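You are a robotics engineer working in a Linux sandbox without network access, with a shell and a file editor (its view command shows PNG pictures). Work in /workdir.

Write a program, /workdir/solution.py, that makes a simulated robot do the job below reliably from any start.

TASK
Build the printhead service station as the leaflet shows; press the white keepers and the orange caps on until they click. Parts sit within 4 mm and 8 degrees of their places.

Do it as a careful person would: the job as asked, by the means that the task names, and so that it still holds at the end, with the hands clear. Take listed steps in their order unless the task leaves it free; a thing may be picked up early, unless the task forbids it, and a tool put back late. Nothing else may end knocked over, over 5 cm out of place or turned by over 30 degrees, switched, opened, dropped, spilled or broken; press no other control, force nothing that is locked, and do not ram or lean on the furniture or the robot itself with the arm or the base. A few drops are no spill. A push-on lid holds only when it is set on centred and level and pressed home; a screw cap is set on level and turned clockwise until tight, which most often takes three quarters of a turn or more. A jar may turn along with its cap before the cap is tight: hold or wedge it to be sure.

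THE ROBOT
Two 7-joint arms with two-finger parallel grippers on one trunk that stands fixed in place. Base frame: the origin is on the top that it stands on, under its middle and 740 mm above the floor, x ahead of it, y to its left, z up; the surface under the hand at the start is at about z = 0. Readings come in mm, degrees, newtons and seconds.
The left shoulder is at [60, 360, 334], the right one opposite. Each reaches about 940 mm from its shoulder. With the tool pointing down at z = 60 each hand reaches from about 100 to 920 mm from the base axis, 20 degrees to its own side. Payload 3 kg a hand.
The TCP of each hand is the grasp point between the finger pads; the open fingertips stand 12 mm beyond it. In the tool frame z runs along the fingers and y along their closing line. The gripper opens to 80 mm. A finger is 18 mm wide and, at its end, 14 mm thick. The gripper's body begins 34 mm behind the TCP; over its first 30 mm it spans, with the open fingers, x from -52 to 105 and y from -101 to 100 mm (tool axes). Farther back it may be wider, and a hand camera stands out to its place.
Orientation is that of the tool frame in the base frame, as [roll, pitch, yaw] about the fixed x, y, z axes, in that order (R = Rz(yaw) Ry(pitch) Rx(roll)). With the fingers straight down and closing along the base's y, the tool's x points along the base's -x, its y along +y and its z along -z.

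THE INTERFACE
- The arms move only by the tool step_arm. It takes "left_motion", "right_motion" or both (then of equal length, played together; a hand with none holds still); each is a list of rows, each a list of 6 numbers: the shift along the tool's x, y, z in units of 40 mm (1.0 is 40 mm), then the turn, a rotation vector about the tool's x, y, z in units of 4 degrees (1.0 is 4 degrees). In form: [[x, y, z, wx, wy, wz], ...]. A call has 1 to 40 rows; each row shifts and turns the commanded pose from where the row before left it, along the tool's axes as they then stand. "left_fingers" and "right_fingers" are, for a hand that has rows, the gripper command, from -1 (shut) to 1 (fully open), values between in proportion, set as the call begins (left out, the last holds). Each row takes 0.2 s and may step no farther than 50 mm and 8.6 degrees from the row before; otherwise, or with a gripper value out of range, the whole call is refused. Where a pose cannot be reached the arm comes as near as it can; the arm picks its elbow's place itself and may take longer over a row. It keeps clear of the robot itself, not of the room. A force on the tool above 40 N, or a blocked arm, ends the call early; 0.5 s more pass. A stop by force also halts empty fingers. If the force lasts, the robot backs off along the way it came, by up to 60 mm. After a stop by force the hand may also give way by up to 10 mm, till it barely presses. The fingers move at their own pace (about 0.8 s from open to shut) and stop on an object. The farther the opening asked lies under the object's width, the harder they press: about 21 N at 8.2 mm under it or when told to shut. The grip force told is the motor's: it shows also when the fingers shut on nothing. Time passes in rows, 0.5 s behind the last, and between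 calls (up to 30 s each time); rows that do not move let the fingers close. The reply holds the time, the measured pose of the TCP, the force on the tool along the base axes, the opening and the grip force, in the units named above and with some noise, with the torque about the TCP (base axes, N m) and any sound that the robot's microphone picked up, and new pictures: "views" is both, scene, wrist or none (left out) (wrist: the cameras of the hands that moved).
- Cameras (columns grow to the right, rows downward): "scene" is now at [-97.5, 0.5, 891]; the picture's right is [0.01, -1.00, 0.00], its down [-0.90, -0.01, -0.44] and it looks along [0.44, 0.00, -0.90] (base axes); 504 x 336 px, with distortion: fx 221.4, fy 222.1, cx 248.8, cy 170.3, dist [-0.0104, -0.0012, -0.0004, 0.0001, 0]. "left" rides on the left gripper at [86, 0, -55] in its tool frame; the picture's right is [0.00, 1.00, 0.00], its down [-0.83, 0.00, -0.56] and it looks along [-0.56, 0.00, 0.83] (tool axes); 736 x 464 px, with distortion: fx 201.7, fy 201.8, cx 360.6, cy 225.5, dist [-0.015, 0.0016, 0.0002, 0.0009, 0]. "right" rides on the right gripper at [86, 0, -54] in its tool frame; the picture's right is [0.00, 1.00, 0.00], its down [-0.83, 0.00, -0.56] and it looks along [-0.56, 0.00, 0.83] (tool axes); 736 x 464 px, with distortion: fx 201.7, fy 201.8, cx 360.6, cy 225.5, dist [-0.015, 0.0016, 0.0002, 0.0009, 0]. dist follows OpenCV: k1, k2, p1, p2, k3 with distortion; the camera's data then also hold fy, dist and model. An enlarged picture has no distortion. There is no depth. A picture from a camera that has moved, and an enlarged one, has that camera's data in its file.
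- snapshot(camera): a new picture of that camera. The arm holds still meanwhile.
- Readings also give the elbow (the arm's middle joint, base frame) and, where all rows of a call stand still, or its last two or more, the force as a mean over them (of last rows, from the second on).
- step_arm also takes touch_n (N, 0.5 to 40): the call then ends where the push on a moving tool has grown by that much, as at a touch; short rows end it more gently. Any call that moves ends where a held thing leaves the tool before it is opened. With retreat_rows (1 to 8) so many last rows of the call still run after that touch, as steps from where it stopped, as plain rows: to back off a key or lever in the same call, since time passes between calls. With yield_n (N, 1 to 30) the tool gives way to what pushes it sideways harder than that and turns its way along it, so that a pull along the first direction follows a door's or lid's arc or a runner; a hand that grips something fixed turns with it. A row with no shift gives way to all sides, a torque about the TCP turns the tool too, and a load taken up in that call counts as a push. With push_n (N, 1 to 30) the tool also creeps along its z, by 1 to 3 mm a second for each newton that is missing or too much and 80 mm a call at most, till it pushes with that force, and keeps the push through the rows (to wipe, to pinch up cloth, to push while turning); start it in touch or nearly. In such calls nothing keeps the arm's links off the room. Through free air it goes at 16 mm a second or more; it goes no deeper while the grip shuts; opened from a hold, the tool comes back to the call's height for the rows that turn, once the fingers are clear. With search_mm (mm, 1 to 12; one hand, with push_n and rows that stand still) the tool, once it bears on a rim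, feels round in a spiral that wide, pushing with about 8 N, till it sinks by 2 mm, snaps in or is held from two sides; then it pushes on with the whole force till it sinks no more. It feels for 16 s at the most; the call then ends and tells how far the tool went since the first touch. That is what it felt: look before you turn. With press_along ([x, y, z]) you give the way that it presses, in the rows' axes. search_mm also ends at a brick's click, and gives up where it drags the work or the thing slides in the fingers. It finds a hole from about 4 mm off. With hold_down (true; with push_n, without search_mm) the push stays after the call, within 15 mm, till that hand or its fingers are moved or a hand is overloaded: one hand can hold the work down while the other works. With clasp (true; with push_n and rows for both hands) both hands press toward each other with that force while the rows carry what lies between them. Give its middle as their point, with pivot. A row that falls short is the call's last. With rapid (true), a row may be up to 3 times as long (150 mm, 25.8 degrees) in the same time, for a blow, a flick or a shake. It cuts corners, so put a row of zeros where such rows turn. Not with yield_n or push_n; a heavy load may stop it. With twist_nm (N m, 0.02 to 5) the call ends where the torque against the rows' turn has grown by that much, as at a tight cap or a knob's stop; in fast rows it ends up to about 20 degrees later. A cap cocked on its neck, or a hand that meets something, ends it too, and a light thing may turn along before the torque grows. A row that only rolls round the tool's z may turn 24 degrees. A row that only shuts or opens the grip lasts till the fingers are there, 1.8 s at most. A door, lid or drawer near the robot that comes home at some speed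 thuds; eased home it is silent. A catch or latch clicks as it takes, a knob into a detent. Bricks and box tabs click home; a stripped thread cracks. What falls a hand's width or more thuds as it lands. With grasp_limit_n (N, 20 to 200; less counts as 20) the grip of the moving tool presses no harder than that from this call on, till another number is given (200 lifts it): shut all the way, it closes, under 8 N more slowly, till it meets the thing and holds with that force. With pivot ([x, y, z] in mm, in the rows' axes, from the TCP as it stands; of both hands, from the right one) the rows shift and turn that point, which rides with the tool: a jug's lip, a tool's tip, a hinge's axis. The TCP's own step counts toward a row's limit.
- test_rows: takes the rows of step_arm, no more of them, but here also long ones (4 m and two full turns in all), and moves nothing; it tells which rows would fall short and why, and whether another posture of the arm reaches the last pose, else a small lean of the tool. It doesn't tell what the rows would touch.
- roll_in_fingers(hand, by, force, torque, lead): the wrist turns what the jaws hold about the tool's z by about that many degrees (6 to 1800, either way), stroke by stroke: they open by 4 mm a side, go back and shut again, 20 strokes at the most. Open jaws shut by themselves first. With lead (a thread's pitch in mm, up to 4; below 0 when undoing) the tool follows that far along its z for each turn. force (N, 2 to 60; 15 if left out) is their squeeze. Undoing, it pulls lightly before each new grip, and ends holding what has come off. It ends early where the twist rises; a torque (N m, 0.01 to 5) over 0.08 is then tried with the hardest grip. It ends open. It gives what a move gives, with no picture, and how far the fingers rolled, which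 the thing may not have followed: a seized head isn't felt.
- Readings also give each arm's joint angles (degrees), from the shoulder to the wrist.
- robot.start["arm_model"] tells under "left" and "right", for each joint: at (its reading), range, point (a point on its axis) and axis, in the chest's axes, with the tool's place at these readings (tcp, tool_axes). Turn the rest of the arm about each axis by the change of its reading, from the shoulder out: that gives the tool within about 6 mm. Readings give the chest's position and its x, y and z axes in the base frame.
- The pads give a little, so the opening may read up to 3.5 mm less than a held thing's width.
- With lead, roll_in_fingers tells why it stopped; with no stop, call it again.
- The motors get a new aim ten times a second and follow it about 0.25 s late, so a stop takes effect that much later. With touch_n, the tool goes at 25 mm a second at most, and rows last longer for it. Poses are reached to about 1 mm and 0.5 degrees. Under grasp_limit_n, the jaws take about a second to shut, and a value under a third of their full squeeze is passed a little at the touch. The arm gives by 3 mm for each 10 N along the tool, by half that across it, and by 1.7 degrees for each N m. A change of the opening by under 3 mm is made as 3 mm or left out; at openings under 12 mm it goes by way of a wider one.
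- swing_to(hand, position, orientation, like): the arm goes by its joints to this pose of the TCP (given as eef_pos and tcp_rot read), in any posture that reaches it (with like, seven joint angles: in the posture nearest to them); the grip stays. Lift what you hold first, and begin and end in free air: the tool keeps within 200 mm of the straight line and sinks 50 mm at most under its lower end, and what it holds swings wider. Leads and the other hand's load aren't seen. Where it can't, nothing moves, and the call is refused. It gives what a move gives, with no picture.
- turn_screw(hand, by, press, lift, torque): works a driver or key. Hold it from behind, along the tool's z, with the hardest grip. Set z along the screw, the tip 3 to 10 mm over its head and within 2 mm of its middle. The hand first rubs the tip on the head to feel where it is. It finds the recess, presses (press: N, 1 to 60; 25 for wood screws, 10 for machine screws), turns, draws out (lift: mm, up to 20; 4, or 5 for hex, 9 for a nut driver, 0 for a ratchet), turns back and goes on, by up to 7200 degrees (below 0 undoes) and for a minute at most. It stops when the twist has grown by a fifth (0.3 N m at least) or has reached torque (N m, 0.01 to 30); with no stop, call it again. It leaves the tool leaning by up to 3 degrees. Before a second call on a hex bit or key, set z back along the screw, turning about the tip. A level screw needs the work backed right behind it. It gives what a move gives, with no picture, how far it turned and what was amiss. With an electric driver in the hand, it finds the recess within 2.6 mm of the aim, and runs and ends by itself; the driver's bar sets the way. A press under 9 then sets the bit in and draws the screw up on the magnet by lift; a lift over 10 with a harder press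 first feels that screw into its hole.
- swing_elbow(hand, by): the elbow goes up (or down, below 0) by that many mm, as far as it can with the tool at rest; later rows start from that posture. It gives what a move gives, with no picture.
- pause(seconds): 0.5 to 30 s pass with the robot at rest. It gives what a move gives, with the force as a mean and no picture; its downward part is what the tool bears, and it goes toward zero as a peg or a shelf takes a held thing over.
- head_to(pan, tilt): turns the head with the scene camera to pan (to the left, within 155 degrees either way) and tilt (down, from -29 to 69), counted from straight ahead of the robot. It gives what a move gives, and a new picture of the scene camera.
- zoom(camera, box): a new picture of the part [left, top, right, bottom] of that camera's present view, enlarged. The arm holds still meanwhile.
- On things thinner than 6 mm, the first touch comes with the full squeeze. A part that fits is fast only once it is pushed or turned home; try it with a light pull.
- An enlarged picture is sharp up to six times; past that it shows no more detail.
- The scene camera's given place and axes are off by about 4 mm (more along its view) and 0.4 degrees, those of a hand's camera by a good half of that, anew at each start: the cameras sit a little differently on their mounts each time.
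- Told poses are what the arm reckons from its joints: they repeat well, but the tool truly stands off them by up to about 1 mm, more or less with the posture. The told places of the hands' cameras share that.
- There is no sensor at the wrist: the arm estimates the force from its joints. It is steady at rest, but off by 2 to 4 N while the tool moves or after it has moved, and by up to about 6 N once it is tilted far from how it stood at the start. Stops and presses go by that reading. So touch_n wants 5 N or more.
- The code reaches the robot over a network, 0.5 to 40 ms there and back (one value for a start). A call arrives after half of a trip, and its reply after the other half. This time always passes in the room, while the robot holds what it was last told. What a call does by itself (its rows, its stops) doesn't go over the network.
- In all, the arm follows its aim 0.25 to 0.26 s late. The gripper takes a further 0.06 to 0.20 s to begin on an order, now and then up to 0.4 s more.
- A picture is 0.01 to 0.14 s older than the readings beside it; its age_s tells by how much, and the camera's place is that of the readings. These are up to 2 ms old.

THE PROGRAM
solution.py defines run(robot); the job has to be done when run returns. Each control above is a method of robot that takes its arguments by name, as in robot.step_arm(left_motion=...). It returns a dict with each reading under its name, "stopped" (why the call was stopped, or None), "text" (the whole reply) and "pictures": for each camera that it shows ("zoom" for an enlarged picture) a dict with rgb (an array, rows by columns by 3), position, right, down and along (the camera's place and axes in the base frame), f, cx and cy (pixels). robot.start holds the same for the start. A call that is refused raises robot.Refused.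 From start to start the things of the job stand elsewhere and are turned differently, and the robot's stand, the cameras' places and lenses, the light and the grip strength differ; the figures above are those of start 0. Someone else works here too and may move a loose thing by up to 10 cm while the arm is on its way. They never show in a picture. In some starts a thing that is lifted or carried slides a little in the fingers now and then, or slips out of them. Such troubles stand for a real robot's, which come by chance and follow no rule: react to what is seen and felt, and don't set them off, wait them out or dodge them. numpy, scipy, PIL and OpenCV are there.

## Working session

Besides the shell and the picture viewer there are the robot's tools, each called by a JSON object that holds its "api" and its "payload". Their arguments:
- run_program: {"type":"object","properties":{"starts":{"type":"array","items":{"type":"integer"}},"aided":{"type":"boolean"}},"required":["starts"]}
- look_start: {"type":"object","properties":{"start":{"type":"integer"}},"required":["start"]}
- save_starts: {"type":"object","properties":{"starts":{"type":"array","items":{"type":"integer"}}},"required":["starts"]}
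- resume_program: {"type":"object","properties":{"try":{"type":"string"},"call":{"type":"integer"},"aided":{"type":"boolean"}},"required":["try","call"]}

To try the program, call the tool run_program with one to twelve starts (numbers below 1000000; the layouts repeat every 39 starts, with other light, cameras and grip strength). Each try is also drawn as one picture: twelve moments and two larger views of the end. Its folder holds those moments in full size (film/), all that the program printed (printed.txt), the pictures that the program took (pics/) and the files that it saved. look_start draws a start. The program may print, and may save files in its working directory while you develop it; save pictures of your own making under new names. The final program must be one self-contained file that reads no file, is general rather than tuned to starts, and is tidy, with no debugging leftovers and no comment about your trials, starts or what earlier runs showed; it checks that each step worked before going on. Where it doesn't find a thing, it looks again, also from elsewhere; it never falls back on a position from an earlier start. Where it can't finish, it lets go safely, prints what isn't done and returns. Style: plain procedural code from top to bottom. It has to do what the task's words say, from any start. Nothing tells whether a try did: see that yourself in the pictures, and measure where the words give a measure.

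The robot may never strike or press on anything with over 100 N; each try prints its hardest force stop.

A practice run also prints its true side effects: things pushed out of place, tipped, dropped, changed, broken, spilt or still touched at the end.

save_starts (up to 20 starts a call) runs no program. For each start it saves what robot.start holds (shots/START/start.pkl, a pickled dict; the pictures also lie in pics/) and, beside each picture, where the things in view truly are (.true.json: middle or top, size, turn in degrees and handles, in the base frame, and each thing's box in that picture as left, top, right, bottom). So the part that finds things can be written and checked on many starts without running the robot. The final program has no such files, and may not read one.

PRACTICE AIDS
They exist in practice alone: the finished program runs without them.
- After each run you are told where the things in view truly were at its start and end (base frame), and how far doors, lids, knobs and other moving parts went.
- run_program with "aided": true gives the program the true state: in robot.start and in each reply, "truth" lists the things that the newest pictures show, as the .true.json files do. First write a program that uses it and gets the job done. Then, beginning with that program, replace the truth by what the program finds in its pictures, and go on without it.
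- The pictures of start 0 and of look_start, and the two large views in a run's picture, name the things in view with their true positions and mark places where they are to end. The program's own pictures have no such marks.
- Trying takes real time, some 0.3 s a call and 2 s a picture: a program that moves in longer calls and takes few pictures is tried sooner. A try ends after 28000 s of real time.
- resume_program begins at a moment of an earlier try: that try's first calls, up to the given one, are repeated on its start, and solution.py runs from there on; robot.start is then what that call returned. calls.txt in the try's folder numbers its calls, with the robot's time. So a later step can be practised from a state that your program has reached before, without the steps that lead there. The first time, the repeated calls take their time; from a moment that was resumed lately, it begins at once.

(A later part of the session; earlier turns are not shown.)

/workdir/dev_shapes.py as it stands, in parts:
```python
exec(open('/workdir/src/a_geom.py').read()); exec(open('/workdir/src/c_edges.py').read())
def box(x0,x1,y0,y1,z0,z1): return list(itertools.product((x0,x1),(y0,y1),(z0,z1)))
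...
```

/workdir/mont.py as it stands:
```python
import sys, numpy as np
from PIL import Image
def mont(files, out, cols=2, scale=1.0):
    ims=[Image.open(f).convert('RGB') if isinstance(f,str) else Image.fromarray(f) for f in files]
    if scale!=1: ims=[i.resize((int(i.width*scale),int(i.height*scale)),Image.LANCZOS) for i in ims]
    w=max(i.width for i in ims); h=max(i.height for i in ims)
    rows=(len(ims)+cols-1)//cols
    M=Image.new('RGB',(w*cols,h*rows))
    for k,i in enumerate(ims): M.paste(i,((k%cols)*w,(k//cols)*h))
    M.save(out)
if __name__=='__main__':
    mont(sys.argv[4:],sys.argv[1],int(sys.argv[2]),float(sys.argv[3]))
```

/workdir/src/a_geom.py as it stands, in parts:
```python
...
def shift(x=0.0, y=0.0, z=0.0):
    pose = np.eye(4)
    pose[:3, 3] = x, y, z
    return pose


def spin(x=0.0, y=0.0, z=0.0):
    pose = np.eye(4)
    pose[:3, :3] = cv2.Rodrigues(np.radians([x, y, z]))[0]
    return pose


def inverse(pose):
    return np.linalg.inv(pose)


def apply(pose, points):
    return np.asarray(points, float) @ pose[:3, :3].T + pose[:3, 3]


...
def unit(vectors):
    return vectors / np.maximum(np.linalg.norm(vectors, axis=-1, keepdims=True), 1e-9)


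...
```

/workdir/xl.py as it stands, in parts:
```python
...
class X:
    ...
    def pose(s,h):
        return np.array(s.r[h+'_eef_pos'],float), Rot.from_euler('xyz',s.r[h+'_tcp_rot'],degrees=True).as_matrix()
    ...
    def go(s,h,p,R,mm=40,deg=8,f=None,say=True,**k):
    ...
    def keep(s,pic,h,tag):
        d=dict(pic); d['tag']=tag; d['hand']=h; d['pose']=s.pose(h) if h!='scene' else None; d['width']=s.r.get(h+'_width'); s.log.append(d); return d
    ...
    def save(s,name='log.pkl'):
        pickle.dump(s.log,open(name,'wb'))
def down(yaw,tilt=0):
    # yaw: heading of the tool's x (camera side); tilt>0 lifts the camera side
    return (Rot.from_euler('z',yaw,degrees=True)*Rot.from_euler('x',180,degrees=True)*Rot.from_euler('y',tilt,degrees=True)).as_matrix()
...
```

View /workdir/start0/pics/000_scene.png

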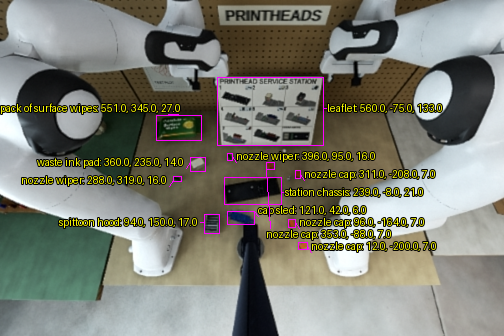

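```bash
cd /workdir; ls runs/002_start0/pics runs/004_start0/pics tmp pics; python3 - <<'E'
import json,glob
for f in sorted(glob.glob('shots/0/pics/*true*')):
    print(f); print(open(f).read()[:2500]); break
import pickle
s=pickle.load(open('shots/0/start.pkl','rb'))
print(s.keys()); print(s['arm_model'])
for t in pickle.load(open('runs/007_start2/truth.pkl','rb')): print(t)
E
```

```text
pics:

runs/002_start0/pics:
000_left.json
000_left.png
000_right.json
000_right.png
000_scene.json
000_scene.png
001_zoom.json
001_zoom.png
002_zoom.json
002_zoom.png
003_zoom.json
003_zoom.png
004_zoom.json
004_zoom.png
005_zoom.json
005_zoom.png
006_zoom.json
006_zoom.png
007_zoom.json
007_zoom.png

runs/004_start0/pics:
000_left.json
000_left.png
000_right.json
000_right.png
000_scene.json
000_scene.png
001_right.json
001_right.png
002_zoom.json
002_zoom.png
003_zoom.json
003_zoom.png
006_zoom.json
006_zoom.png
008_zoom.json
008_zoom.png
011_zoom.json
011_zoom.png
012_right.json
012_right.png
014_zoom.json
014_zoom.png
016_zoom.json
016_zoom.png
018_zoom.json
018_zoom.png
021_zoom.json
021_zoom.png
023_zoom.json
023_zoom.png
025_zoom.json
025_zoom.png
026_right.json
026_right.png
030_zoom.json
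030_zoom.png
035_zoom.json
035_zoom.png
039_zoom.json
039_zoom.png
044_zoom.json
044_zoom.png
047_zoom.json
047_zoom.png
050_zoom.json
050_zoom.png

tmp:
a.png
b.png
ba.pkl
c.png
f0.pkl
f1.pkl
shots/0/pics/000_left.true.json
{"time_s": 0.0, "things": [{"name": "station chassis", "centre": [239.0, -8.0, 21.0], "size": [232.0, 80.0, 42.0], "yaw": 101.0, "tilt": 0, "foot_top_z": [0.0, 42.0]}, {"name": "waste ink pad", "centre": [360.0, 235.0, 14.0], "size": [36.0, 52.0, 28.0], "yaw": -148.0, "tilt": 0, "foot_top_z": [0.0, 28.0], "box": [389, -19, 424, 3]}, {"name": "spittoon hood", "centre": [94.0, 150.0, 17.0], "size": [49.0, 65.0, 34.0], "yaw": -91.0, "tilt": 0, "foot_top_z": [0.0, 34.0]}, {"name": "nozzle wiper", "centre": [288.0, 319.0, 16.0], "size": [12.0, 24.0, 31.0], "yaw": -9.0, "tilt": 0, "foot_top_z": [0.0, 31.0]}, {"name": "nozzle wiper", "centre": [396.0, 95.0, 16.0], "size": [12.0, 24.0, 31.0], "yaw": -56.0, "tilt": 0, "foot_top_z": [0.0, 31.0], "box": [275, -11, 302, 28]}, {"name": "cap sled", "centre": [121.0, 42.0, 6.0], "size": [115.0, 36.0, 11.0], "yaw": -107.0, "tilt": 0, "foot_top_z": [0.0, 11.0]}, {"name": "post keeper", "centre": [407.0, -31.0, 7.0], "size": [14.0, 14.0, 14.0], "yaw": -72.0, "tilt": 0, "foot_top_z": [0.0, 14.0], "box": [180, 15, 200, 34]}, {"name": "post keeper", "centre": [429.0, -156.0, 7.0], "size": [14.0, 14.0, 14.0], "yaw": -101.0, "tilt": 0, "foot_top_z": [0.0, 14.0], "box": [92, 41, 116, 57]}, {"name": "nozzle cap", "centre": [311.0, -208.0, 7.0], "size": [13.0, 28.0, 18.0], "yaw": -105.0, "tilt": 90, "foot_top_z": [0.0, 13.0]}, {"name": "nozzle cap", "centre": [353.0, -88.0, 7.0], "size": [13.0, 28.0, 18.0], "yaw": 136.0, "tilt": 90, "foot_top_z": [0.0, 13.0]}, {"name": "nozzle cap", "centre": [12.0, -200.0, 7.0], "size": [13.0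, 28.0, 18.0], "yaw": 22.0, "tilt": 90, "foot_top_z": [0.0, 13.0]}, {"name": "nozzle cap", "centre": [96.0, -164.0, 7.0], "size": [13.0, 28.0, 18.0], "yaw": -77.0, "tilt": 90, "foot_top_z": [0.0, 13.0]}, {"name": "pack of surface wipes", "centre": [551.0, 345.0, 27.0], "size": [215.0, 112.0, 53.0], "yaw": -83.0, "tilt": 0, "foot_top_z": [0.0, 53.0], "box": [398, 100, 556, 191]}, {"name": "leaflet", "centre": [560.0, -75.0, 133.0], "size": [420.0, 193.0, 265.0], "yaw": -90.0, "tilt": 0, "foot_top_z": [0.0, 265.0], "box": [-23, 79, 338, 323]}]}
dict_keys(['stopped', 'text', 'time_s', 'left_eef_pos', 'left_tcp_rot', 'left_force', 'left_moment', 'left_width', 'left_finger_force', 'left_joint angles', 'left_elbow', 'right_eef_pos', 'right_tcp_rot', 'right_force', 'right_moment', 'right_width', 'right_finger_force', 'right_joint angles', 'right_elbow', 'chest position', 'chest axes', 'head pan, tilt', 'pictures', 'arm_model'])
{'left': {'at': [15.42, -0.13, 4.37, 125.03, 0.01, 55.12, 19.78], 'range': [[-164.0, 164.0], [-99.0, 99.0], [-164.0, 164.0], [6.0, 174.0], [-164.0, 164.0], [-33.0, 179.0], [-209.0, 119.0]], 'point': [[60.0, 360.0, 0.0], [60.0, 360.0, 0.0], [59.3, 360.2, 316.0], [136.9, 332.3, 316.2], [477.7, 209.7, 164.2], [477.7, 209.7, 164.2], [560.5, 179.9, 57.2]], 'axis': [[0.0, 0.0, -1.0], [0.2658, 0.964, 0.0], [0.0022, -0.0006, -1.0], [0.3385, 0.941, 0.0002], [-0.7718, 0.2775, 0.5721], [0.3383, 0.941, 0.0], [0.0002, -0.0001, 1.0]], 'slides': [False, False, False, False, False, False, False], 'tcp': [560.5, 180.0, -42.8], 'tool_axes': [[-1.0, 0.0, 0.0002], [0.0, 1.0, 0.0001], [-0.0002, 0.0001, -1.0]]}, 'right': {'at': [0.22, -0.89, 0.46, 126.78, 0.03, 54.11, 0.66], 'range': [[-164.0, 164.0], [-99.0, 99.0], [-164.0, 164.0], [6.0, 174.0], [-164.0, 164.0], [-33.0, 179.0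], [-209.0, 119.0]], 'point': [[60.0, -360.0, 0.0], [60.0, -360.0, 0.0], [55.1, -360.0, 316.0], [137.6, -359.0, 317.3], [497.0, -354.8, 159.0], [497.0, -354.8, 159.0], [585.0, -353.8, 52.0]], 'axis': [[0.0, 0.0, 1.0], [-0.0038, 1.0, 0.0], [-0.0155, -0.0001, 0.9999], [-0.0118, 0.9999, -0.0001], [0.8101, 0.0095, -0.5863], [-0.0115, 0.9999, 0.0003], [0.0, 0.0003, -1.0]], 'slides': [False, False, False, False, False, False, False], 'tcp': [585.0, -353.7, -48.0], 'tool_axes': [[-1.0, 0.0, 0.0], [0.0, 1.0, 0.0003], [0.0, 0.0003, -1.0]]}}
{'name': 'station chassis', 'centre': [277.0, 36.0, 21.0], 'size': [232.0, 80.0, 42.0], 'yaw': -87.0, 'tilt': 0, 'foot_top_z': [0.0, 42.0]}
{'name': 'waste ink pad', 'centre': [136.0, -51.0, 14.0], 'size': [36.0, 52.0, 28.0], 'yaw': -76.0, 'tilt': 0, 'foot_top_z': [0.0, 28.0]}
{'name': 'spittoon hood', 'centre': [340.0, 291.0, 17.0], 'size': [49.0, 65.0, 34.0], 'yaw': -38.0, 'tilt': 0, 'foot_top_z': [0.0, 34.0]}
{'name': 'nozzle wiper', 'centre': [19.0, 215.0, 16.0], 'size': [12.0, 24.0, 31.0], 'yaw': -58.0, 'tilt': 0, 'foot_top_z': [0.0, 31.0]}
{'name': 'nozzle wiper', 'centre': [395.0, 50.0, 16.0], 'size': [12.0, 24.0, 31.0], 'yaw': -126.0, 'tilt': 0, 'foot_top_z': [0.0, 31.0]}
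{'name': 'cap sled', 'centre': [374.0, -45.0, 6.0], 'size': [115.0, 36.0, 11.0], 'yaw': 100.0, 'tilt': 0, 'foot_top_z': [0.0, 11.0]}
{'name': 'post keeper', 'centre': [61.0, -197.0, 7.0], 'size': [14.0, 14.0, 14.0], 'yaw': 34.0, 'tilt': 0, 'foot_top_z': [0.0, 14.0]}
{'name': 'post keeper', 'centre': [384.0, 103.0, 7.0], 'size': [14.0, 14.0, 14.0], 'yaw': -49.0, 'tilt': 0, 'foot_top_z': [0.0, 14.0]}
{'name': 'nozzle cap', 'centre': [223.0, -286.0, 7.0], 'size': [13.0, 28.0, 18.0], 'yaw': 50.0, 'tilt': 90, 'foot_top_z': [0.0, 13.0]}
{'name': 'nozzle cap', 'centre': [267.0, -328.0, 7.0], 'size': [13.0, 28.0, 18.0], 'yaw': 82.0, 'tilt': 90, 'foot_top_z': [0.0, 13.0]}
{'name': 'nozzle cap', 'centre': [206.0, -222.0, 7.0], 'size': [13.0, 28.0, 18.0], 'yaw': -130.0, 'tilt': 90, 'foot_top_z': [0.0, 13.0]}
{'name': 'nozzle cap', 'centre': [170.0, 37.0, 7.0], 'size': [13.0, 28.0, 18.0], 'yaw': -89.0, 'tilt': 90, 'foot_top_z': [0.0, 13.0]}
{'name': 'leaflet', 'centre': [553.0, 48.0, 133.0], 'size': [420.0, 193.0, 265.0], 'yaw': -91.0, 'tilt': 0, 'foot_top_z': [0.0, 265.0]}
{'name': 'pack of surface wipes', 'centre': [551.0, 445.0, 27.0], 'size': [215.0, 112.0, 53.0], 'yaw': -83.0, 'tilt': 0, 'foot_top_z': [0.0, 53.0]}
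```

```bash
cd /workdir; python3 mont.py tmp/a.png 3 0.9 runs/002_start0/pics/00[1-6]_zoom.png
```

```text
(no output)
```

View /workdir/tmp/a.png

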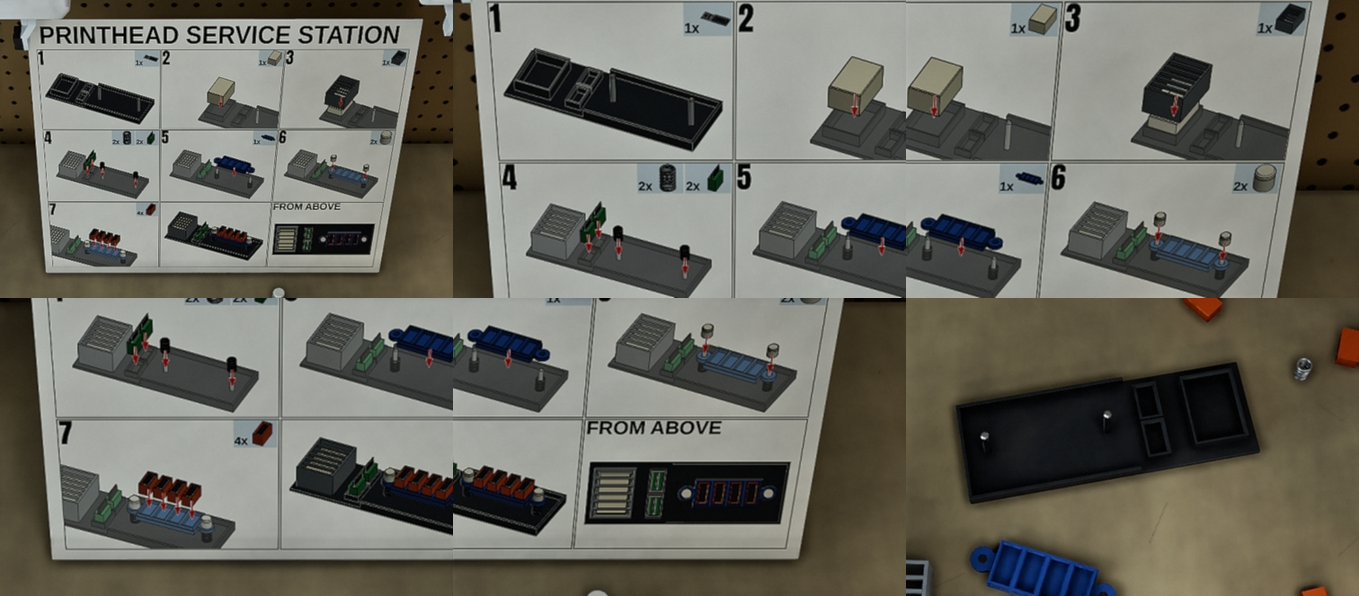

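```bash
cd /workdir; cat > solution.py <<'E'
import sys,time; sys.path.insert(0,'/workdir')
from xl import *
def longrows(x,h,poses):
    p0,R0=x.pose(h); out=[]
    for p,R in poses:
        out.append([float(v) for v in list(R0.T@(np.array(p)-p0)/40)+list(np.degrees(Rot.from_matrix(R0.T@R).as_rotvec())/4)]); p0,R0=np.array(p,float),R
    return out
def run(robot):
    x=X(robot)
    f=open('out.txt','w')
    def P(*a): print(*a,file=f,flush=True)
    for h,s in (('left',1),('right',-1)):
        x.go(h,[330,s*450,300],down(180),say=False)
    for h,tgt in (('left',(94,150)),('right',(107,-47)),('right',(12,-200))):
      for yaw in (180,135,90,45,10,-10,-45,-90,-135):
        t=time.time()
        r=robot.test_rows(**{h+'_motion':longrows(x,h,[([*tgt,180],down(yaw)),([*tgt,90],down(yaw)),([*tgt,10],down(yaw))])})
        P(h,tgt,yaw,round(time.time()-t,2),r['text'])
    P(r.keys())
    for h,tgt,yaw in (('left',(94,150),0),('left',(300,300),180),('right',(107,-47),0),('right',(12,-200),90)):
        t=time.time()
        try:
            x.r=robot.swing_to(hand=h,position=[*tgt,150],orientation=[float(v) for v in Rot.from_matrix(down(yaw)).as_euler('xyz',degrees=True)])
            P('swing',round(time.time()-t,2),x.r['text'])
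            r=robot.test_rows(**{h+'_motion':longrows(x,h,[([*tgt,10],down(yaw))])}); P(r['text'])
        except robot.Refused as e: P('refused',e)
E
```

```text
(no output)
```

{"api": "run_program", "payload": {"starts": [0], "aided": true}}

```text
start 0: the program ran to its end; ended at 24 s after 37 calls; force stops 0; side effects: none; picture: runs/008_start0/film.png
truly, at the start (base frame, mm): station chassis middle [239.0, -8.0, 21.0], turned 101.0 degrees; waste ink pad middle [360.0, 235.0, 14.0], turned -148.0 degrees; spittoon hood middle [94.0, 150.0, 17.0], turned -91.0 degrees; nozzle wiper middle [288.0, 319.0, 16.0], turned -9.0 degrees; nozzle wiper middle [396.0, 95.0, 16.0], turned -56.0 degrees; cap sled middle [121.0, 42.0, 6.0], turned -107.0 degrees; post keeper middle [407.0, -31.0, 7.0], turned -72.0 degrees; post keeper middle [429.0, -156.0, 7.0], turned -101.0 degrees; nozzle cap middle [311.0, -208.0, 7.0], turned -105.0 degrees; nozzle cap middle [353.0, -88.0, 7.0], turned 136.0 degrees; nozzle cap middle [12.0, -200.0, 7.0], turned 22.0 degrees; nozzle cap middle [96.0, -164.0, 7.0], turned -77.0 degrees; pack of surface wipes middle [551.0, 345.0, 27.0], turned -83.0 degrees; leaflet middle [560.0, -75.0, 133.0], turned -90.0 degrees
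truly, at the end (base frame, mm): station chassis middle [239.0, -8.0, 21.0], turned 101.0 degrees; waste ink pad middle [360.0, 235.0, 14.0], turned -148.0 degrees; spittoon hood middle [94.0, 150.0, 17.0], turned -91.0 degrees; nozzle wiper middle [288.0, 319.0, 16.0], turned -9.0 degrees; nozzle wiper middle [396.0, 95.0, 16.0], turned -56.0 degrees; sled spring middle [233.0, -318.0, 10.0], turned 11.0 degrees; sled spring middle [290.0, -167.0, 10.0], turned -151.0 degrees; cap sled middle [121.0, 42.0, 6.0], turned -107.0 degrees; post keeper middle [407.0, -31.0, 7.0], turned -72.0 degrees; post keeper middle [429.0, -156.0, 7.0], turned -101.0 degrees; nozzle cap middle [311.0, -208.0, 7.0], turned -105.0 degrees; nozzle cap middle [353.0, -88.0, 7.0], turned 136.0 degrees; nozzle cap middle [12.0, -200.0, 7.0], turned 22.0 degrees; nozzle cap middle [96.0, -164.0, 7.0], turned -77.0 degrees; pack of surface wipes middle [551.0, 345.0, 27.0], turned -83.0 degrees
```

```bash
cd /workdir; cut -c1-520 runs/008_start0/out.txt
```

```text
left (94, 150) 180 0.41 left hand would fall short: row 1, 2, 3 (row 1: the arm would meet the robot's body; short by 309.0 mm and 0.0 degrees; another posture of the arm reaches the last pose)
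left (94, 150) 135 0.38 left hand would fall short: row 1, 2, 3 (row 1: the arm would meet the robot's body; short by 311.0 mm and 35.0 degrees; another posture of the arm reaches the last pose)
left (94, 150) 90 0.55 left hand would fall short: row 1, 2, 3 (row 1: the arm would meet the robot's body; short by 311.0 mm and 69.0 degrees; another posture of the arm reaches the last pose)
left (94, 150) 45 0.5 left hand would fall short: row 1, 2, 3 (row 1: the arm would meet the robot's body; short by 308.0 mm and 104.0 degrees; another posture of the arm reaches the last pose)
left (94, 150) 10 0.5 left hand would fall short: row 1, 2, 3 (row 1: the arm would meet the robot's body; short by 298.0 mm and 126.0 degrees; another posture of the arm reaches the last pose)
left (94, 150) -10 0.56 left hand would fall short: row 1, 2, 3 (row 1: the arm would meet the robot's body; short by 298.0 mm and 126.0 degrees; another posture of the arm reaches the last pose)
left (94, 150) -45 0.44 left hand would fall short: row 1, 2, 3 (row 1: joint 2, 4 at its end (1 is at the shoulder); short by 290.0 mm and 98.0 degrees; another posture of the arm reaches the last pose)
left (94, 150) -90 0.38 left hand would fall short: row 1, 2, 3 (row 1: joint 2, 4 at its end (1 is at the shoulder); short by 290.0 mm and 65.0 degrees; another posture of the arm reaches the last pose)
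left (94, 150) -135 0.43 left hand would fall short: row 1, 2, 3 (row 1: the arm would meet the robot's body; short by 302.0 mm and 34.0 degrees; another posture of the arm reaches the last pose)
right (107, -47) 180 0.5 right hand would fall short: row 1, 2, 3 (row 1: the arm would meet the robot's body; short by 358.0 mm and 0.0 degrees; another posture of the arm reaches the last pose)
right (107, -47) 135 0.42 right hand would fall short: row 1, 2, 3 (row 1: joint 2, 4 at its end (1 is at the shoulder); short by 334.0 mm and 32.0 degrees; no clear posture reaches the last pose from here; it does with the tool turned by [-11.0, 11.0, 0.0] degrees about the base axes)
right (107, -47) 90 0.55 right hand would fall short: row 1, 2, 3 (row 1: joint 2, 4 at its end (1 is at the shoulder); short by 334.0 mm and 63.0 degrees; no clear posture reaches the last pose from here; it does with the tool turned by [0.0, 15.0, 0.0] degrees about the base axes)
right (107, -47) 45 0.57 right hand would fall short: row 1, 2, 3 (row 1: the arm would meet the robot's body; short by 351.0 mm and 100.0 degrees; no clear posture reaches the last pose from here; it does with the tool turned by [11.0, 11.0, 0.0] degrees about the base axes)
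right (107, -47) 10 0.54 right hand would fall short: row 1, 2, 3 (row 1: the arm would meet the robot's body; short by 345.0 mm and 123.0 degrees; another posture of the arm reaches the last pose)
right (107, -47) -10 0.56 right hand would fall short: row 1, 2, 3 (row 1: the arm would meet the robot's body; short by 344.0 mm and 123.0 degrees; another posture of the arm reaches the last pose)
right (107, -47) -45 0.59 right hand would fall short: row 1, 2, 3 (row 1: the arm would meet the robot's body; short by 344.0 mm and 98.0 degrees; another posture of the arm reaches the last pose)
right (107, -47) -90 0.54 right hand would fall short: row 1, 2, 3 (row 1: the arm would meet the robot's body; short by 343.0 mm and 65.0 degrees; no clear posture reaches the last pose from here; it does with the tool turned by [0.0, 15.0, 0.0] degrees about the base axes)
right (107, -47) -135 0.52 right hand would fall short: row 1, 2, 3 (row 1: the arm would meet the robot's body; short by 343.0 mm and 33.0 degrees; no clear posture reaches the last pose from here; it does with the tool turned by [0.0, 15.0, 0.0] degrees about the base axes)
right (12, -200) 180 0.44 right hand would fall short: row 1, 2, 3 (row 1: the arm would meet the robot's body; short by 343.0 mm and 0.0 degrees; no clear posture reaches the last pose from here)
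right (12, -200) 135 0.44 right hand would fall short: row 1, 2, 3 (row 1: the arm would meet the robot's body; short by 341.0 mm and 36.0 degrees; no clear posture reaches the last pose from here; it does with the tool turned by [-15.0, 0.0, 0.0] degrees about the base axes)
right (12, -200) 90 1.33 right hand would fall short: row 1, 2, 3 (row 1: the arm would meet the robot's body; short by 334.0 mm and 71.0 degrees; another posture of the arm reaches the last pose)
right (12, -200) 45 0.54 right hand would fall short: row 1, 2, 3 (row 1: joint 2, 4 at its end (1 is at the shoulder); short by 326.0 mm and 104.0 degrees; no clear posture reaches the last pose from here)
right (12, -200) 10 0.52 right hand would fall short: row 1, 2, 3 (row 1: joint 2, 4 at its end (1 is at the shoulder); short by 325.0 mm and 131.0 degrees; no clear posture reaches the last pose from here)
right (12, -200) -10 0.49 right hand would fall short: row 1, 2, 3 (row 1: the arm would meet the robot's body; short by 334.0 mm and 135.0 degrees; no clear posture reaches the last pose from here)
right (12, -200) -45 0.45 right hand would fall short: row 1, 2, 3 (row 1: the arm would meet the robot's body; short by 341.0 mm and 109.0 degrees; no clear posture reaches the last pose from here; it does with the tool turned by [-21.0, -21.0, 0.0] degrees about the base axes)
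right (12, -200) -90 0.51 right hand would fall short: row 1, 2, 3 (row 1: the arm would meet the robot's body; short by 343.0 mm and 73.0 degrees; no clear posture reaches the last pose from here; it does with the tool turned by [-30.0, 0.0, 0.0] degrees about the base axes)
right (12, -200) -135 0.43 right hand would fall short: row 1, 2, 3 (row 1: the arm would meet the robot's body; short by 343.0 mm and 37.0 degrees; no clear posture reaches the last pose from here; it does with the tool turned by [-21.0, -21.0, 0.0] degrees about the base axes)
dict_keys(['stopped', 'text', 'right hand would fall short', 'truth', 'pictures'])
swing 2.88 time_s: 9.4
left_eef_pos: [94.1, 150.1, 150.4]
left_tcp_rot: [179.9, -0.2, -0.1]
left_force: [1.0, -0.5, -1.6]
left_moment: [0.02, 0.18, 0.03]
left_width: 79.9
left_finger_force: 0.1
left_joint angles: [16.6, -13.6, 55.7, 159.8, -157.3, -29.8, 51.5]
left_elbow: [12.0, 302.8, 651.9]
right_eef_pos: [330.1, -449.8, 300.0]
right_tcp_rot: [-180.0, 0.0, -180.0]
right_force: [0.6, 1.3, 0.4]
right_moment: [-0.1, 0.0, -0.02]
right_width: 79.9
right_finger_force: 0.0
right_joint angles: [-9.8, -49.4, -8.5, 165.2, -7.2, 64.0, -12.3]
right_elbow: [-126.2, -339.9, 602.2]
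chest position: [-0.1, 0.0, 333.9]
chest axes: [[1.0, 0.0, 0.0], [0.0, 1.0, 0.0], [0.0, 0.0, 1.0]]
head pan, tilt: [0.5, 64.0]
left hand would fall short: row 1 (row 1: joint 3 at its end (1 is at the shoulder); short by 24.0 mm and 0.0 degrees; another posture of the arm reaches the last pose)
swing 3.55 time_s: 15.7
left_eef_pos: [299.6, 299.9, 149.8]
left_tcp_rot: [179.9, -0.2, -179.7]
left_force: [0.1, -1.5, -2.2]
left_moment: [0.21, -0.05, 0.03]
left_width: 79.9
left_finger_force: 0.0
left_joint angles: [-70.1, -8.2, 78.6, 152.6, -163.9, -30.3, -185.3]
left_elbow: [125.9, 305.0, 648.9]
right_eef_pos: [330.1, -449.8, 300.0]
right_tcp_rot: [-180.0, 0.0, -180.0]
right_force: [0.4, 1.3, 0.5]
right_moment: [-0.11, -0.02, -0.02]
right_width: 79.9
right_finger_force: 0.0
right_joint angles: [-9.8, -49.4, -8.6, 165.2, -7.2, 64.0, -12.3]
right_elbow: [-126.2, -339.9, 602.2]
chest position: [-0.1, 0.0, 333.9]
chest axes: [[1.0, 0.0, 0.0], [0.0, 1.0, 0.0], [0.0, 0.0, 1.0]]
head pan, tilt: [0.5, 64.0]
left hand would fall short: row 1 (row 1: joint 3, 7 at its end (1 is at the shoulder); short by 17.0 mm and 0.0 degrees; another posture of the arm reaches the last pose)
swing 2.39 time_s: 19.1
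left_eef_pos: [299.6, 299.9, 149.7]
left_tcp_rot: [179.9, -0.2, -179.7]
left_force: [-0.1, -1.7, -2.4]
left_moment: [0.21, -0.06, 0.03]
left_width: 79.9
left_finger_force: 0.0
left_joint angles: [-70.3, -8.2, 78.9, 152.6, -164.0, -30.3, -185.2]
left_elbow: [125.9, 305.0, 648.9]
right_eef_pos: [107.2, -46.8, 149.8]
right_tcp_rot: [179.7, 0.0, 0.2]
right_force: [1.1, 0.3, 0.3]
right_moment: [-0.03, 0.0, -0.01]
right_width: 79.9
right_finger_force: 0.1
right_joint angles: [38.8, -26.0, 52.8, 168.7, 38.4, 34.1, -124.9]
right_elbow: [-53.8, -366.9, 640.1]
chest position: [-0.1, 0.0, 333.9]
chest axes: [[1.0, 0.0, 0.0], [0.0, 1.0, 0.0], [0.0, 0.0, 1.0]]
head pan, tilt: [0.5, 64.0]
every row is in reach
swing 2.94 time_s: 23.8
left_eef_pos: [299.7, 299.9, 149.7]
left_tcp_rot: [179.9, -0.2, -179.7]
left_force: [-0.1, -1.6, -2.5]
left_moment: [0.19, -0.08, 0.04]
left_width: 79.9
left_finger_force: 0.2
left_joint angles: [-70.3, -8.2, 78.9, 152.5, -164.0, -30.3, -185.1]
left_elbow: [125.9, 305.0, 648.9]
right_eef_pos: [11.7, -200.1, 149.6]
right_tcp_rot: [179.9, -0.1, 89.8]
right_force: [2.0, 2.5, -0.2]
right_moment: [-0.19, 0.17, -0.1]
right_width: 79.9
right_finger_force: 0.0
right_joint angles: [142.3, -16.2, -27.7, 167.2, 163.8, -28.1, 40.2]
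right_elbow: [98.0, -340.9, 658.0]
chest position: [-0.1, 0.0, 333.9]
chest axes: [[1.0, 0.0, 0.0], [0.0, 1.0, 0.0], [0.0, 0.0, 1.0]]
head pan, tilt: [0.5, 64.0]
right hand would fall short: row 1 (row 1: the arm would meet the robot's body; short by 100.0 mm and 0.0 degrees; another posture of the arm reaches the last pose)
```

```bash
cd /workdir; ls runs/008_start0/film; python3 - <<'E'
import pickle
from mont import mont
import numpy as np
ims=[]
for s in (2,5):
    L=pickle.load(open(f'runs/007_start{s}/log.pkl','rb'))
    ims+=[(255*(d['rgb']/255.)**0.6).astype(np.uint8) for d in L if d['tag']=='survey'][1::2]
mont(ims,'tmp/a.png',2,0.9)
E
```

```text
00_0s.png
01_0s.png
02_5s.png
03_5s.png
04_5s.png
05_16s.png
06_16s.png
07_24s.png
08_24s.png
09_24s.png
10_24s.png
11_24s.png
```

View /workdir/tmp/a.png

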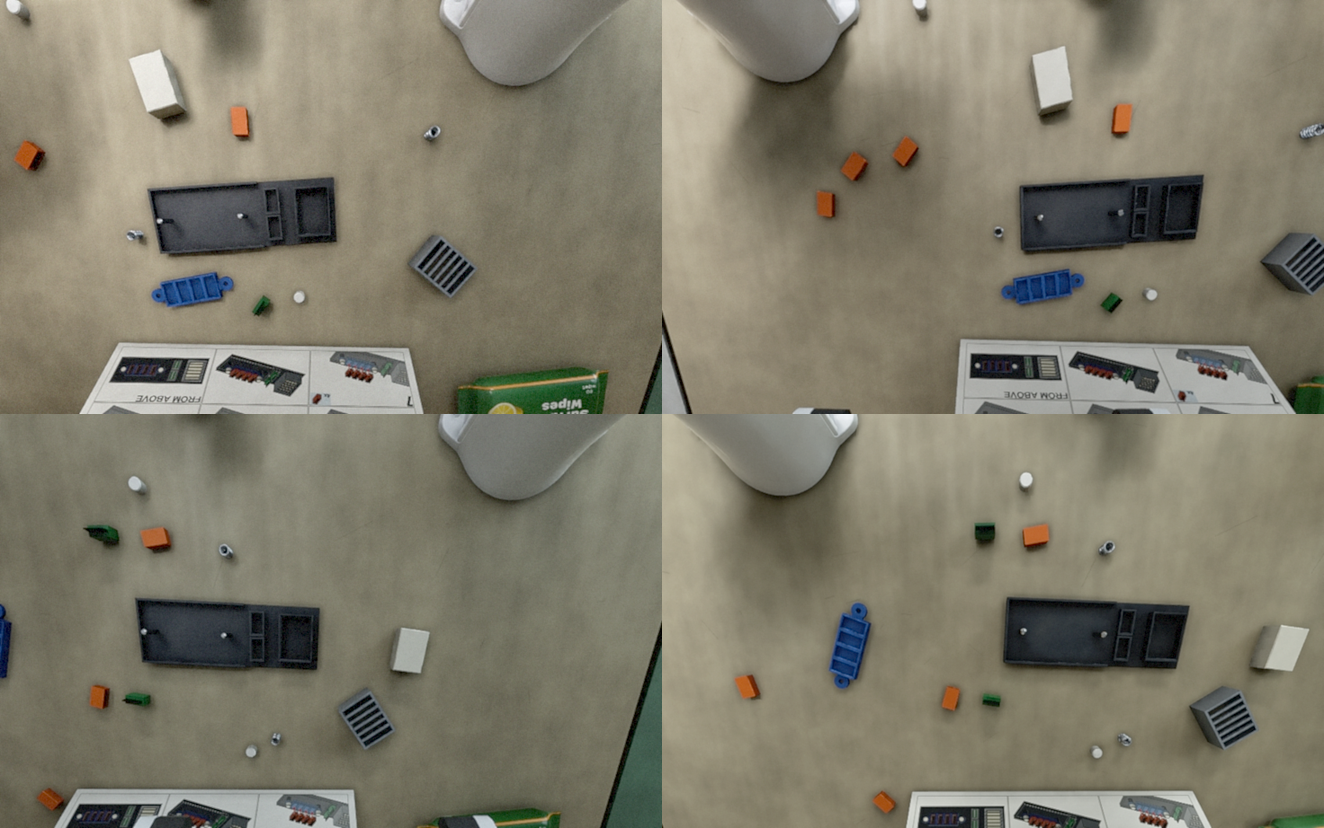

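View /workdir/runs/008_start0/film.png

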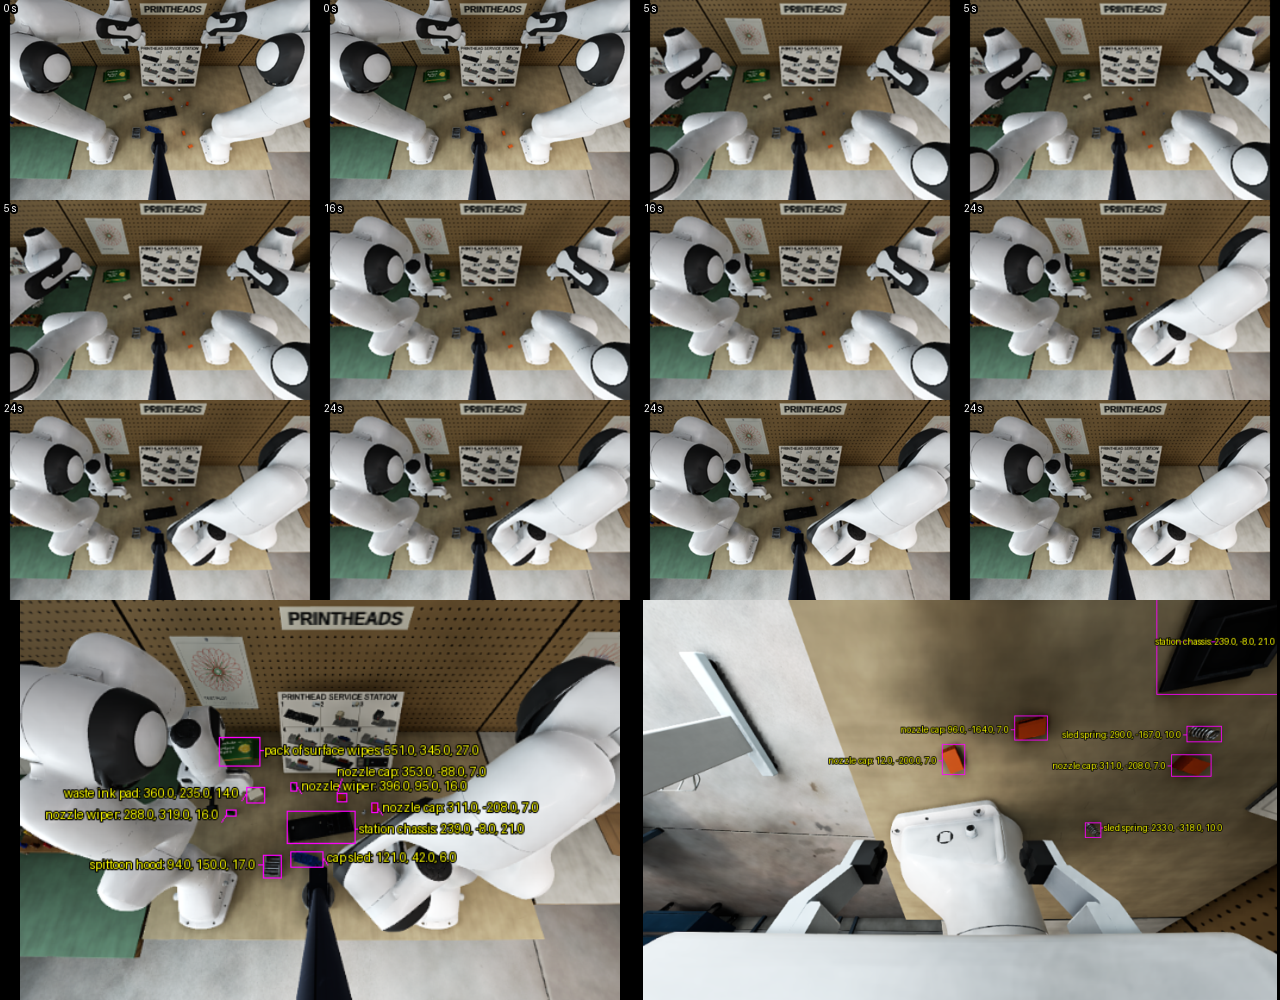

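```bash
cd /workdir; cat > src/b_arm.py <<'E'


# ---------------------------------------------------------------- the arms' kinematics


def read_arm(reading, hand):
    """The arm's joint axes in the base frame, at the joint angles that the model is told for."""
    model = reading["arm_model"][hand]
    chest, tool = shift(*reading["chest position"]), shift(*model["tcp"])
    chest[:3, :3] = Rotation.from_matrix(np.transpose(reading["chest axes"])).as_matrix()
    tool[:3, :3] = Rotation.from_matrix(np.transpose(model["tool_axes"])).as_matrix()
    return dict(at=np.array(model["at"]), range=np.array(model["range"]), point=apply(chest, model["point"]),
                axis=unit(np.array(model["axis"]) @ chest[:3, :3].T), tool=chest @ tool)


def joint_motion(arm, joint, radians):
    cross = np.cross(np.eye(3), arm["axis"][joint])
    angle = np.asarray(radians)[..., None, None]
    motion = np.zeros(angle.shape[:-2] + (4, 4)) + np.eye(4)
    motion[..., :3, :3] += np.sin(angle) * cross + (1 - np.cos(angle)) * cross @ cross
    motion[..., :3, 3] = arm["point"][joint] - motion[..., :3, :3] @ arm["point"][joint]
    return motion


def link_motions(arm, postures):
    """How each of the seven links has moved from the model's posture."""
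    turns = np.radians(postures - arm["at"])
    motions = itertools.accumulate((joint_motion(arm, k, turns[..., k]) for k in range(7)), np.matmul)
    return np.stack(list(motions), axis=-3)


def angle_about(axis, first, second):
    return np.arctan2(np.cross(first, second) @ axis, (first * second).sum(-1) - (first @ axis) * (second @ axis))


def two_turns(outer, inner, first, second, branch):
    """The turns about two square axes, the inner one first, that carry one vector onto the other."""
    with np.errstate(invalid="ignore"):
        aside = branch * np.sqrt((first ** 2).sum(-1) - (second @ outer) ** 2 - (first @ inner) ** 2)
    between = np.outer(second @ outer, outer) + np.outer(first @ inner, inner) + np.outer(aside, np.cross(outer, inner))
    return angle_about(outer, between, second), angle_about(inner, first, between)


def postures_for(arm, tool):
    """Joint angles within range that give this tool pose, for the last joint in steps of three degrees."""
    point, axis = arm["point"], arm["axis"]
    last = np.radians(np.arange(*arm["range"][6], 3.0) - arm["at"][6])
    q7, wrist_branch, shoulder_branch = (grid.ravel() for grid in np.meshgrid(last, (-1, 1), (-1, 1)))
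    sixth = tool @ inverse(arm["tool"]) @ joint_motion(arm, 6, -q7)
    shoulder = apply(inverse(sixth), point[1]) - point[4]
    upper, fore = (v - (v @ axis[3]) * axis[3] for v in (point[1] - point[3], point[4] - point[3]))
    with np.errstate(invalid="ignore"):
        inside = np.arccos((upper @ upper + fore @ fore - (shoulder ** 2).sum(-1)) / (2 * np.linalg.norm(upper) * np.linalg.norm(fore)))
    q4 = angle_about(axis[3], fore, upper) - inside
    q5, q6 = two_turns(axis[4], axis[5], shoulder, apply(joint_motion(arm, 3, -q4), point[1]) - point[4], wrist_branch)
    third = (sixth @ joint_motion(arm, 5, -q6) @ joint_motion(arm, 4, -q5) @ joint_motion(arm, 3, -q4))[:, :3, :3]
    q1, q2 = two_turns(axis[0], axis[1], np.tile(axis[2], (len(q7), 1)), third @ axis[2], shoulder_branch)
    rest = (joint_motion(arm, 1, -q2) @ joint_motion(arm, 0, -q1))[:, :3, :3] @ third
    q3 = angle_about(axis[2], axis[3], rest @ axis[3])
    middle = arm["range"].mean(axis=1)
    postures = (np.degrees(np.stack([q1, q2, q3, q4, q5, q6, q7], axis=1)) + arm["at"] - middle + 180) % 360 - 180 + middle
    return postures[joint_room(arm, postures) > 0]


def joint_room(arm, postures):
    return np.minimum(postures - arm["range"][:, 0], arm["range"][:, 1] - postures).min(axis=-1)
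E
python3 - <<'E'
import re
s=open('src/a_geom.py').read()
s=s.replace('''    return np.asarray(points, float) @ pose[:3, :3].T + pose[:3, 3]''','''    points = np.asarray(points, float)
    moved = points @ np.swapaxes(pose[..., :3, :3], -1, -2)
    return moved + (pose[..., :3, 3] if points.ndim == 1 else pose[..., None, :3, 3])''')
open('src/a_geom.py','w').write(s)
E
cat > tmp/k.py <<'E'
import pickle,time
exec(open('/workdir/src/a_geom.py').read()); exec(open('/workdir/src/b_arm.py').read())
np.set_printoptions(suppress=True,linewidth=170,precision=1)
s=pickle.load(open('shots/0/start.pkl','rb'))
def down(yaw,tilt=0): return spin(z=yaw)@spin(x=180)@spin(y=tilt)
for h,q in (('left',[16.6, -13.6, 55.7, 159.8, -157.3, -29.8, 51.5]),('right',[142.3, -16.2, -27.7, 167.2, 163.8, -28.1, 40.2]),('right',[38.8, -26.0, 52.8, 168.7, 38.4, 34.1, -124.9])):
    arm=read_arm(s,h); T=link_motions(arm,np.array(q))[6]@arm['tool']; print(T[:3,3])
    t=time.time(); Q=postures_for(arm,T); print(time.time()-t,len(Q)); TT=link_motions(arm,Q)[:,6]@arm['tool']; print(np.abs(TT-T).max(), Q[np.argmin(np.abs(Q-q).sum(1))], Q[np.argmax(joint_room(arm,Q))])
for h,p in (('right',(12,-200)),('left',(94,150)),('left',(19,215))):
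  arm=read_arm(s,h)
  for yaw in range(-180,180,45):
    o=[]
    for z in (12,80):
        Q=postures_for(arm,shift(*p,z)@down(yaw)); o+=[len(Q),Q[np.argmax(joint_room(arm,Q))] if len(Q) else None]
    print(h,p,yaw,*o)
E
python3 tmp/k.py
```

```text
[ 94.  150.2 150. ]
0.008220911026000977 23
0.020130400675157034 [  17.1  -13.4   55.3  159.8 -157.7  -29.7   52. ] [-159.7   12.3 -127.   159.5 -160.   -29.4   55. ]
[  11.4 -200.2  149.6]
0.009075403213500977 35
0.061346657259377935 [142.  -16.2 -27.5 167.2 163.9 -28.1  40. ] [-30.5  17.6 146.9 167.7 159.7 -28.7  46. ]
[107.4 -47.  150.1]
0.007865667343139648 64
0.061518558736906925 [  38.7  -26.1   53.   168.7   38.5   34.2 -125. ] [-30.2  80.6  96.  163.4 -81.5  82.9 -47. ]
right (12, -200) -180 64 [  88.2   18.8    4.6  164.4 -154.5    3.4 -113. ] 55 [ 44.9   4.8  71.9 167.4 157.3 -12.  -41. ]
right (12, -200) -135 58 [  88.2   18.8    4.6  164.4 -154.5    3.4 -158. ] 55 [ 44.9   4.8  72.  167.4 157.3 -12.  -86. ]
right (12, -200) -90 49 [ 126.2   18.7   -5.   164.5  153.3    3.6 -122. ] 45 [  44.9    4.8   71.9  167.4  157.3  -12.  -131. ]
right (12, -200) -45 62 [ 126.1   18.7   -5.   164.5  153.3    3.6 -167. ] 50 [  45.     4.9   71.9  167.4  157.3  -12.  -176. ]
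right (12, -200) 0 57 [  88.2   18.8    4.5  164.3 -154.5    3.4   67. ] 39 [ -10.7   -5.   106.7  167.5 -156.5  -12.1   73. ]
right (12, -200) 45 48 [  88.2   18.8    4.5  164.3 -154.5    3.4   22. ] 43 [ 45.1   4.9  71.8 167.3 157.3 -12.   94. ]
right (12, -200) 90 64 [  88.2   18.8    4.5  164.4 -154.5    3.4  -23. ] 55 [ 45.    4.8  71.8 167.3 157.4 -12.   49. ]
right (12, -200) 135 64 [  88.2   18.8    4.6  164.4 -154.5    3.4  -68. ] 55 [ 45.    4.8  71.9 167.4 157.4 -12.    4. ]
left (94, 150) -180 75 [ 90.8  20.6   2.8 157.9 146.5  -1.8 -53. ] 86 [ 36.7  10.   54.6 160.4 148.9 -15.9 -59. ]
left (94, 150) -135 84 [ 90.8  20.6   2.8 157.9 146.4  -1.8  -8. ] 86 [ 36.7  10.   54.6 160.4 148.9 -15.9 -14. ]
left (94, 150) -90 84 [ 90.8  20.6   2.8 157.9 146.4  -1.8  37. ] 86 [ 36.7  10.   54.6 160.4 148.9 -15.9  31. ]
left (94, 150) -45 66 [ 90.8  20.6   2.8 157.9 146.4  -1.8  82. ] 84 [ 36.7  10.   54.7 160.4 148.9 -15.9  76. ]
left (94, 150) 0 73 [  70.5   20.6   -2.8  158.  -146.    -1.7   34. ] 64 [ 125.4   10.1  -55.3  160.5 -148.5  -16.    40. ]
left (94, 150) 45 82 [  90.9   20.6    2.8  157.9  146.5   -1.8 -188. ] 82 [  36.7   10.    54.6  160.4  149.   -15.9 -194. ]
left (94, 150) 90 74 [  90.8   20.6    2.8  157.9  146.5   -1.8 -143. ] 66 [  36.7   10.    54.6  160.4  149.   -15.9 -149. ]
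left (94, 150) 135 68 [ 90.8  20.6   2.8 157.9 146.5  -1.8 -98. ] 68 [  36.8   10.    54.6  160.4  149.   -15.9 -104. ]
left (19, 215) -180 56 [  84.1   18.3    6.9  166.8 -156.3    5.3 -113. ] 38 [ 23.8   3.8  92.3 169.9 159.7 -10.9 -44. ]
left (19, 215) -135 56 [  84.1   18.3    6.9  166.8 -156.3    5.3  -68. ] 38 [ 23.7   3.8  92.3 169.9 159.7 -10.9   1. ]
left (19, 215) -90 54 [  84.    18.3    6.9  166.8 -156.4    5.4  -23. ] 38 [ 23.6   3.8  92.5 169.9 159.7 -10.9  46. ]
left (19, 215) -45 40 [  84.    18.3    6.9  166.8 -156.3    5.4   22. ] 36 [ 23.5   3.8  92.6 169.9 159.7 -10.9  91. ]
left (19, 215) 0 47 [  84.    18.3    6.9  166.8 -156.3    5.4   67. ] 22 [   7.8   -3.7   87.8  169.9 -160.   -10.9   76. ]
left (19, 215) 45 52 [ 127.8   18.2   -7.   166.8  156.1    5.4 -170. ] 36 [  23.6    3.7   92.5  169.9  159.8  -10.9 -179. ]
left (19, 215) 90 37 [ 127.8   18.2   -7.   166.8  156.1    5.4 -125. ] 32 [  23.7    3.7   92.4  169.9  159.8  -10.9 -134. ]
left (19, 215) 135 54 [  84.1   18.3    6.9  166.8 -156.3    5.4 -158. ] 38 [ 23.8   3.7  92.3 169.9 159.8 -10.9 -89. ]
```

```bash
cd /workdir; cat > solution.py <<'E'
import sys,time; sys.path.insert(0,'/workdir')
from xl import *
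exec(open('/workdir/src/a_geom.py').read()); exec(open('/workdir/src/b_arm.py').read())
np.set_printoptions(suppress=True,linewidth=170,precision=1)
def dn(yaw,tilt=0): return spin(z=yaw)@spin(x=180)@spin(y=tilt)
def run(robot):
    x=X(robot); f=open('out.txt','w')
    def P(*a): print(*a,file=f,flush=True)
    A={h:read_arm(robot.start,h) for h in ('left','right')}
    def swing(h,T,flip=False):
        Q=postures_for(A[h],T); cur=np.array(x.r[h+'_joint angles'])
        if flip is not None: Q=Q[(np.abs(Q[:,4])>100)==flip]
        q=Q[np.argmax(np.minimum(joint_room(A[h],Q),25)-0.03*np.abs(Q-cur).sum(1))]
        t=time.time(); t0=x.r['time_s']
        try:
            x.r=robot.swing_to(hand=h,position=T[:3,3].tolist(),orientation=Rot.from_matrix(T[:3,:3]).as_euler('xyz',degrees=True).tolist(),like=q.tolist())
            P('swing',h,T[:3,3],'real',round(time.time()-t,1),'sim',round(x.r['time_s']-t0,1),'maxdq',np.abs(q-cur).max().round(),q,'dq',np.array(x.r[h+'_joint angles'])-q,'dp',np.array(x.r[h+'_eef_pos'])-T[:3,3],x.r['stopped']); return True
        except robot.Refused as e: P('refused',T[:3,3],q,e); return False
    def test(h,d):
        p,R=x.pose(h); r=robot.test_rows(**{h+'_motion':[list(R.T@np.array(d,float)/40)+[0,0,0]]}); return r['text'].replace('hand would fall short: row 1 ','')[:95]
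    swing('left',shift(350,500,300)@dn(180))
    swing('right',shift(330,-300,300)@dn(180))
    swing('right',shift(250,-20,200)@dn(180,50))
    r=robot.zoom(camera='right',box=[168,32,568,284]); x.keep(r['pictures']['zoom'],'right','mast')
    swing('right',shift(250,-200,200)@dn(140,50))
    r=robot.zoom(camera='right',box=[168,32,568,284]); x.keep(r['pictures']['zoom'],'right','mast')
    x.save()
    for yaw in (180,90,0,-90):
        swing('right',shift(240,0,140)@dn(yaw))
        for z in (12,70,140):
            p,R=x.pose('right')
            r=robot.test_rows(right_motion=[list(R.T@np.array(d,float)/40)+[0,0,0] for d in ([0,0,z-140],[-240,0,0])]); P('  mast',yaw,z,r['text'][:140])
    swing('right',shift(330,-300,250)@dn(180))
    for yaw,z in ((180,200),(180,100),(90,100),(90,50)):
        swing('right',shift(360,-400,z)@dn(yaw))
        x.go('right',[140,-375,z],down(yaw),mm=10,say=False); P('  column',yaw,z,x.r['right_eef_pos'],x.r['right_joint angles'],x.r['stopped'],x.r['text'].split('\n')[-1][:150] if 'short' in x.r['text'] else '')
        P(x.r['text'][:300] if z==200 else '')
        x.go('right',[360,-400,z],down(yaw),say=False)
    swing('right',shift(330,-300,200)@dn(180))
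    for yaw in (90,-90,45,0):
        if swing('right',shift(12,-200,150)@dn(yaw),True):
            P(test('right',[0,0,-138]))
            if swing('right',shift(12,-200,80)@dn(yaw),True):
                P(test('right',[0,0,-68])); x.go('right',[12,-200,150],down(yaw),say=False)
E
```

```text
(no output)
```

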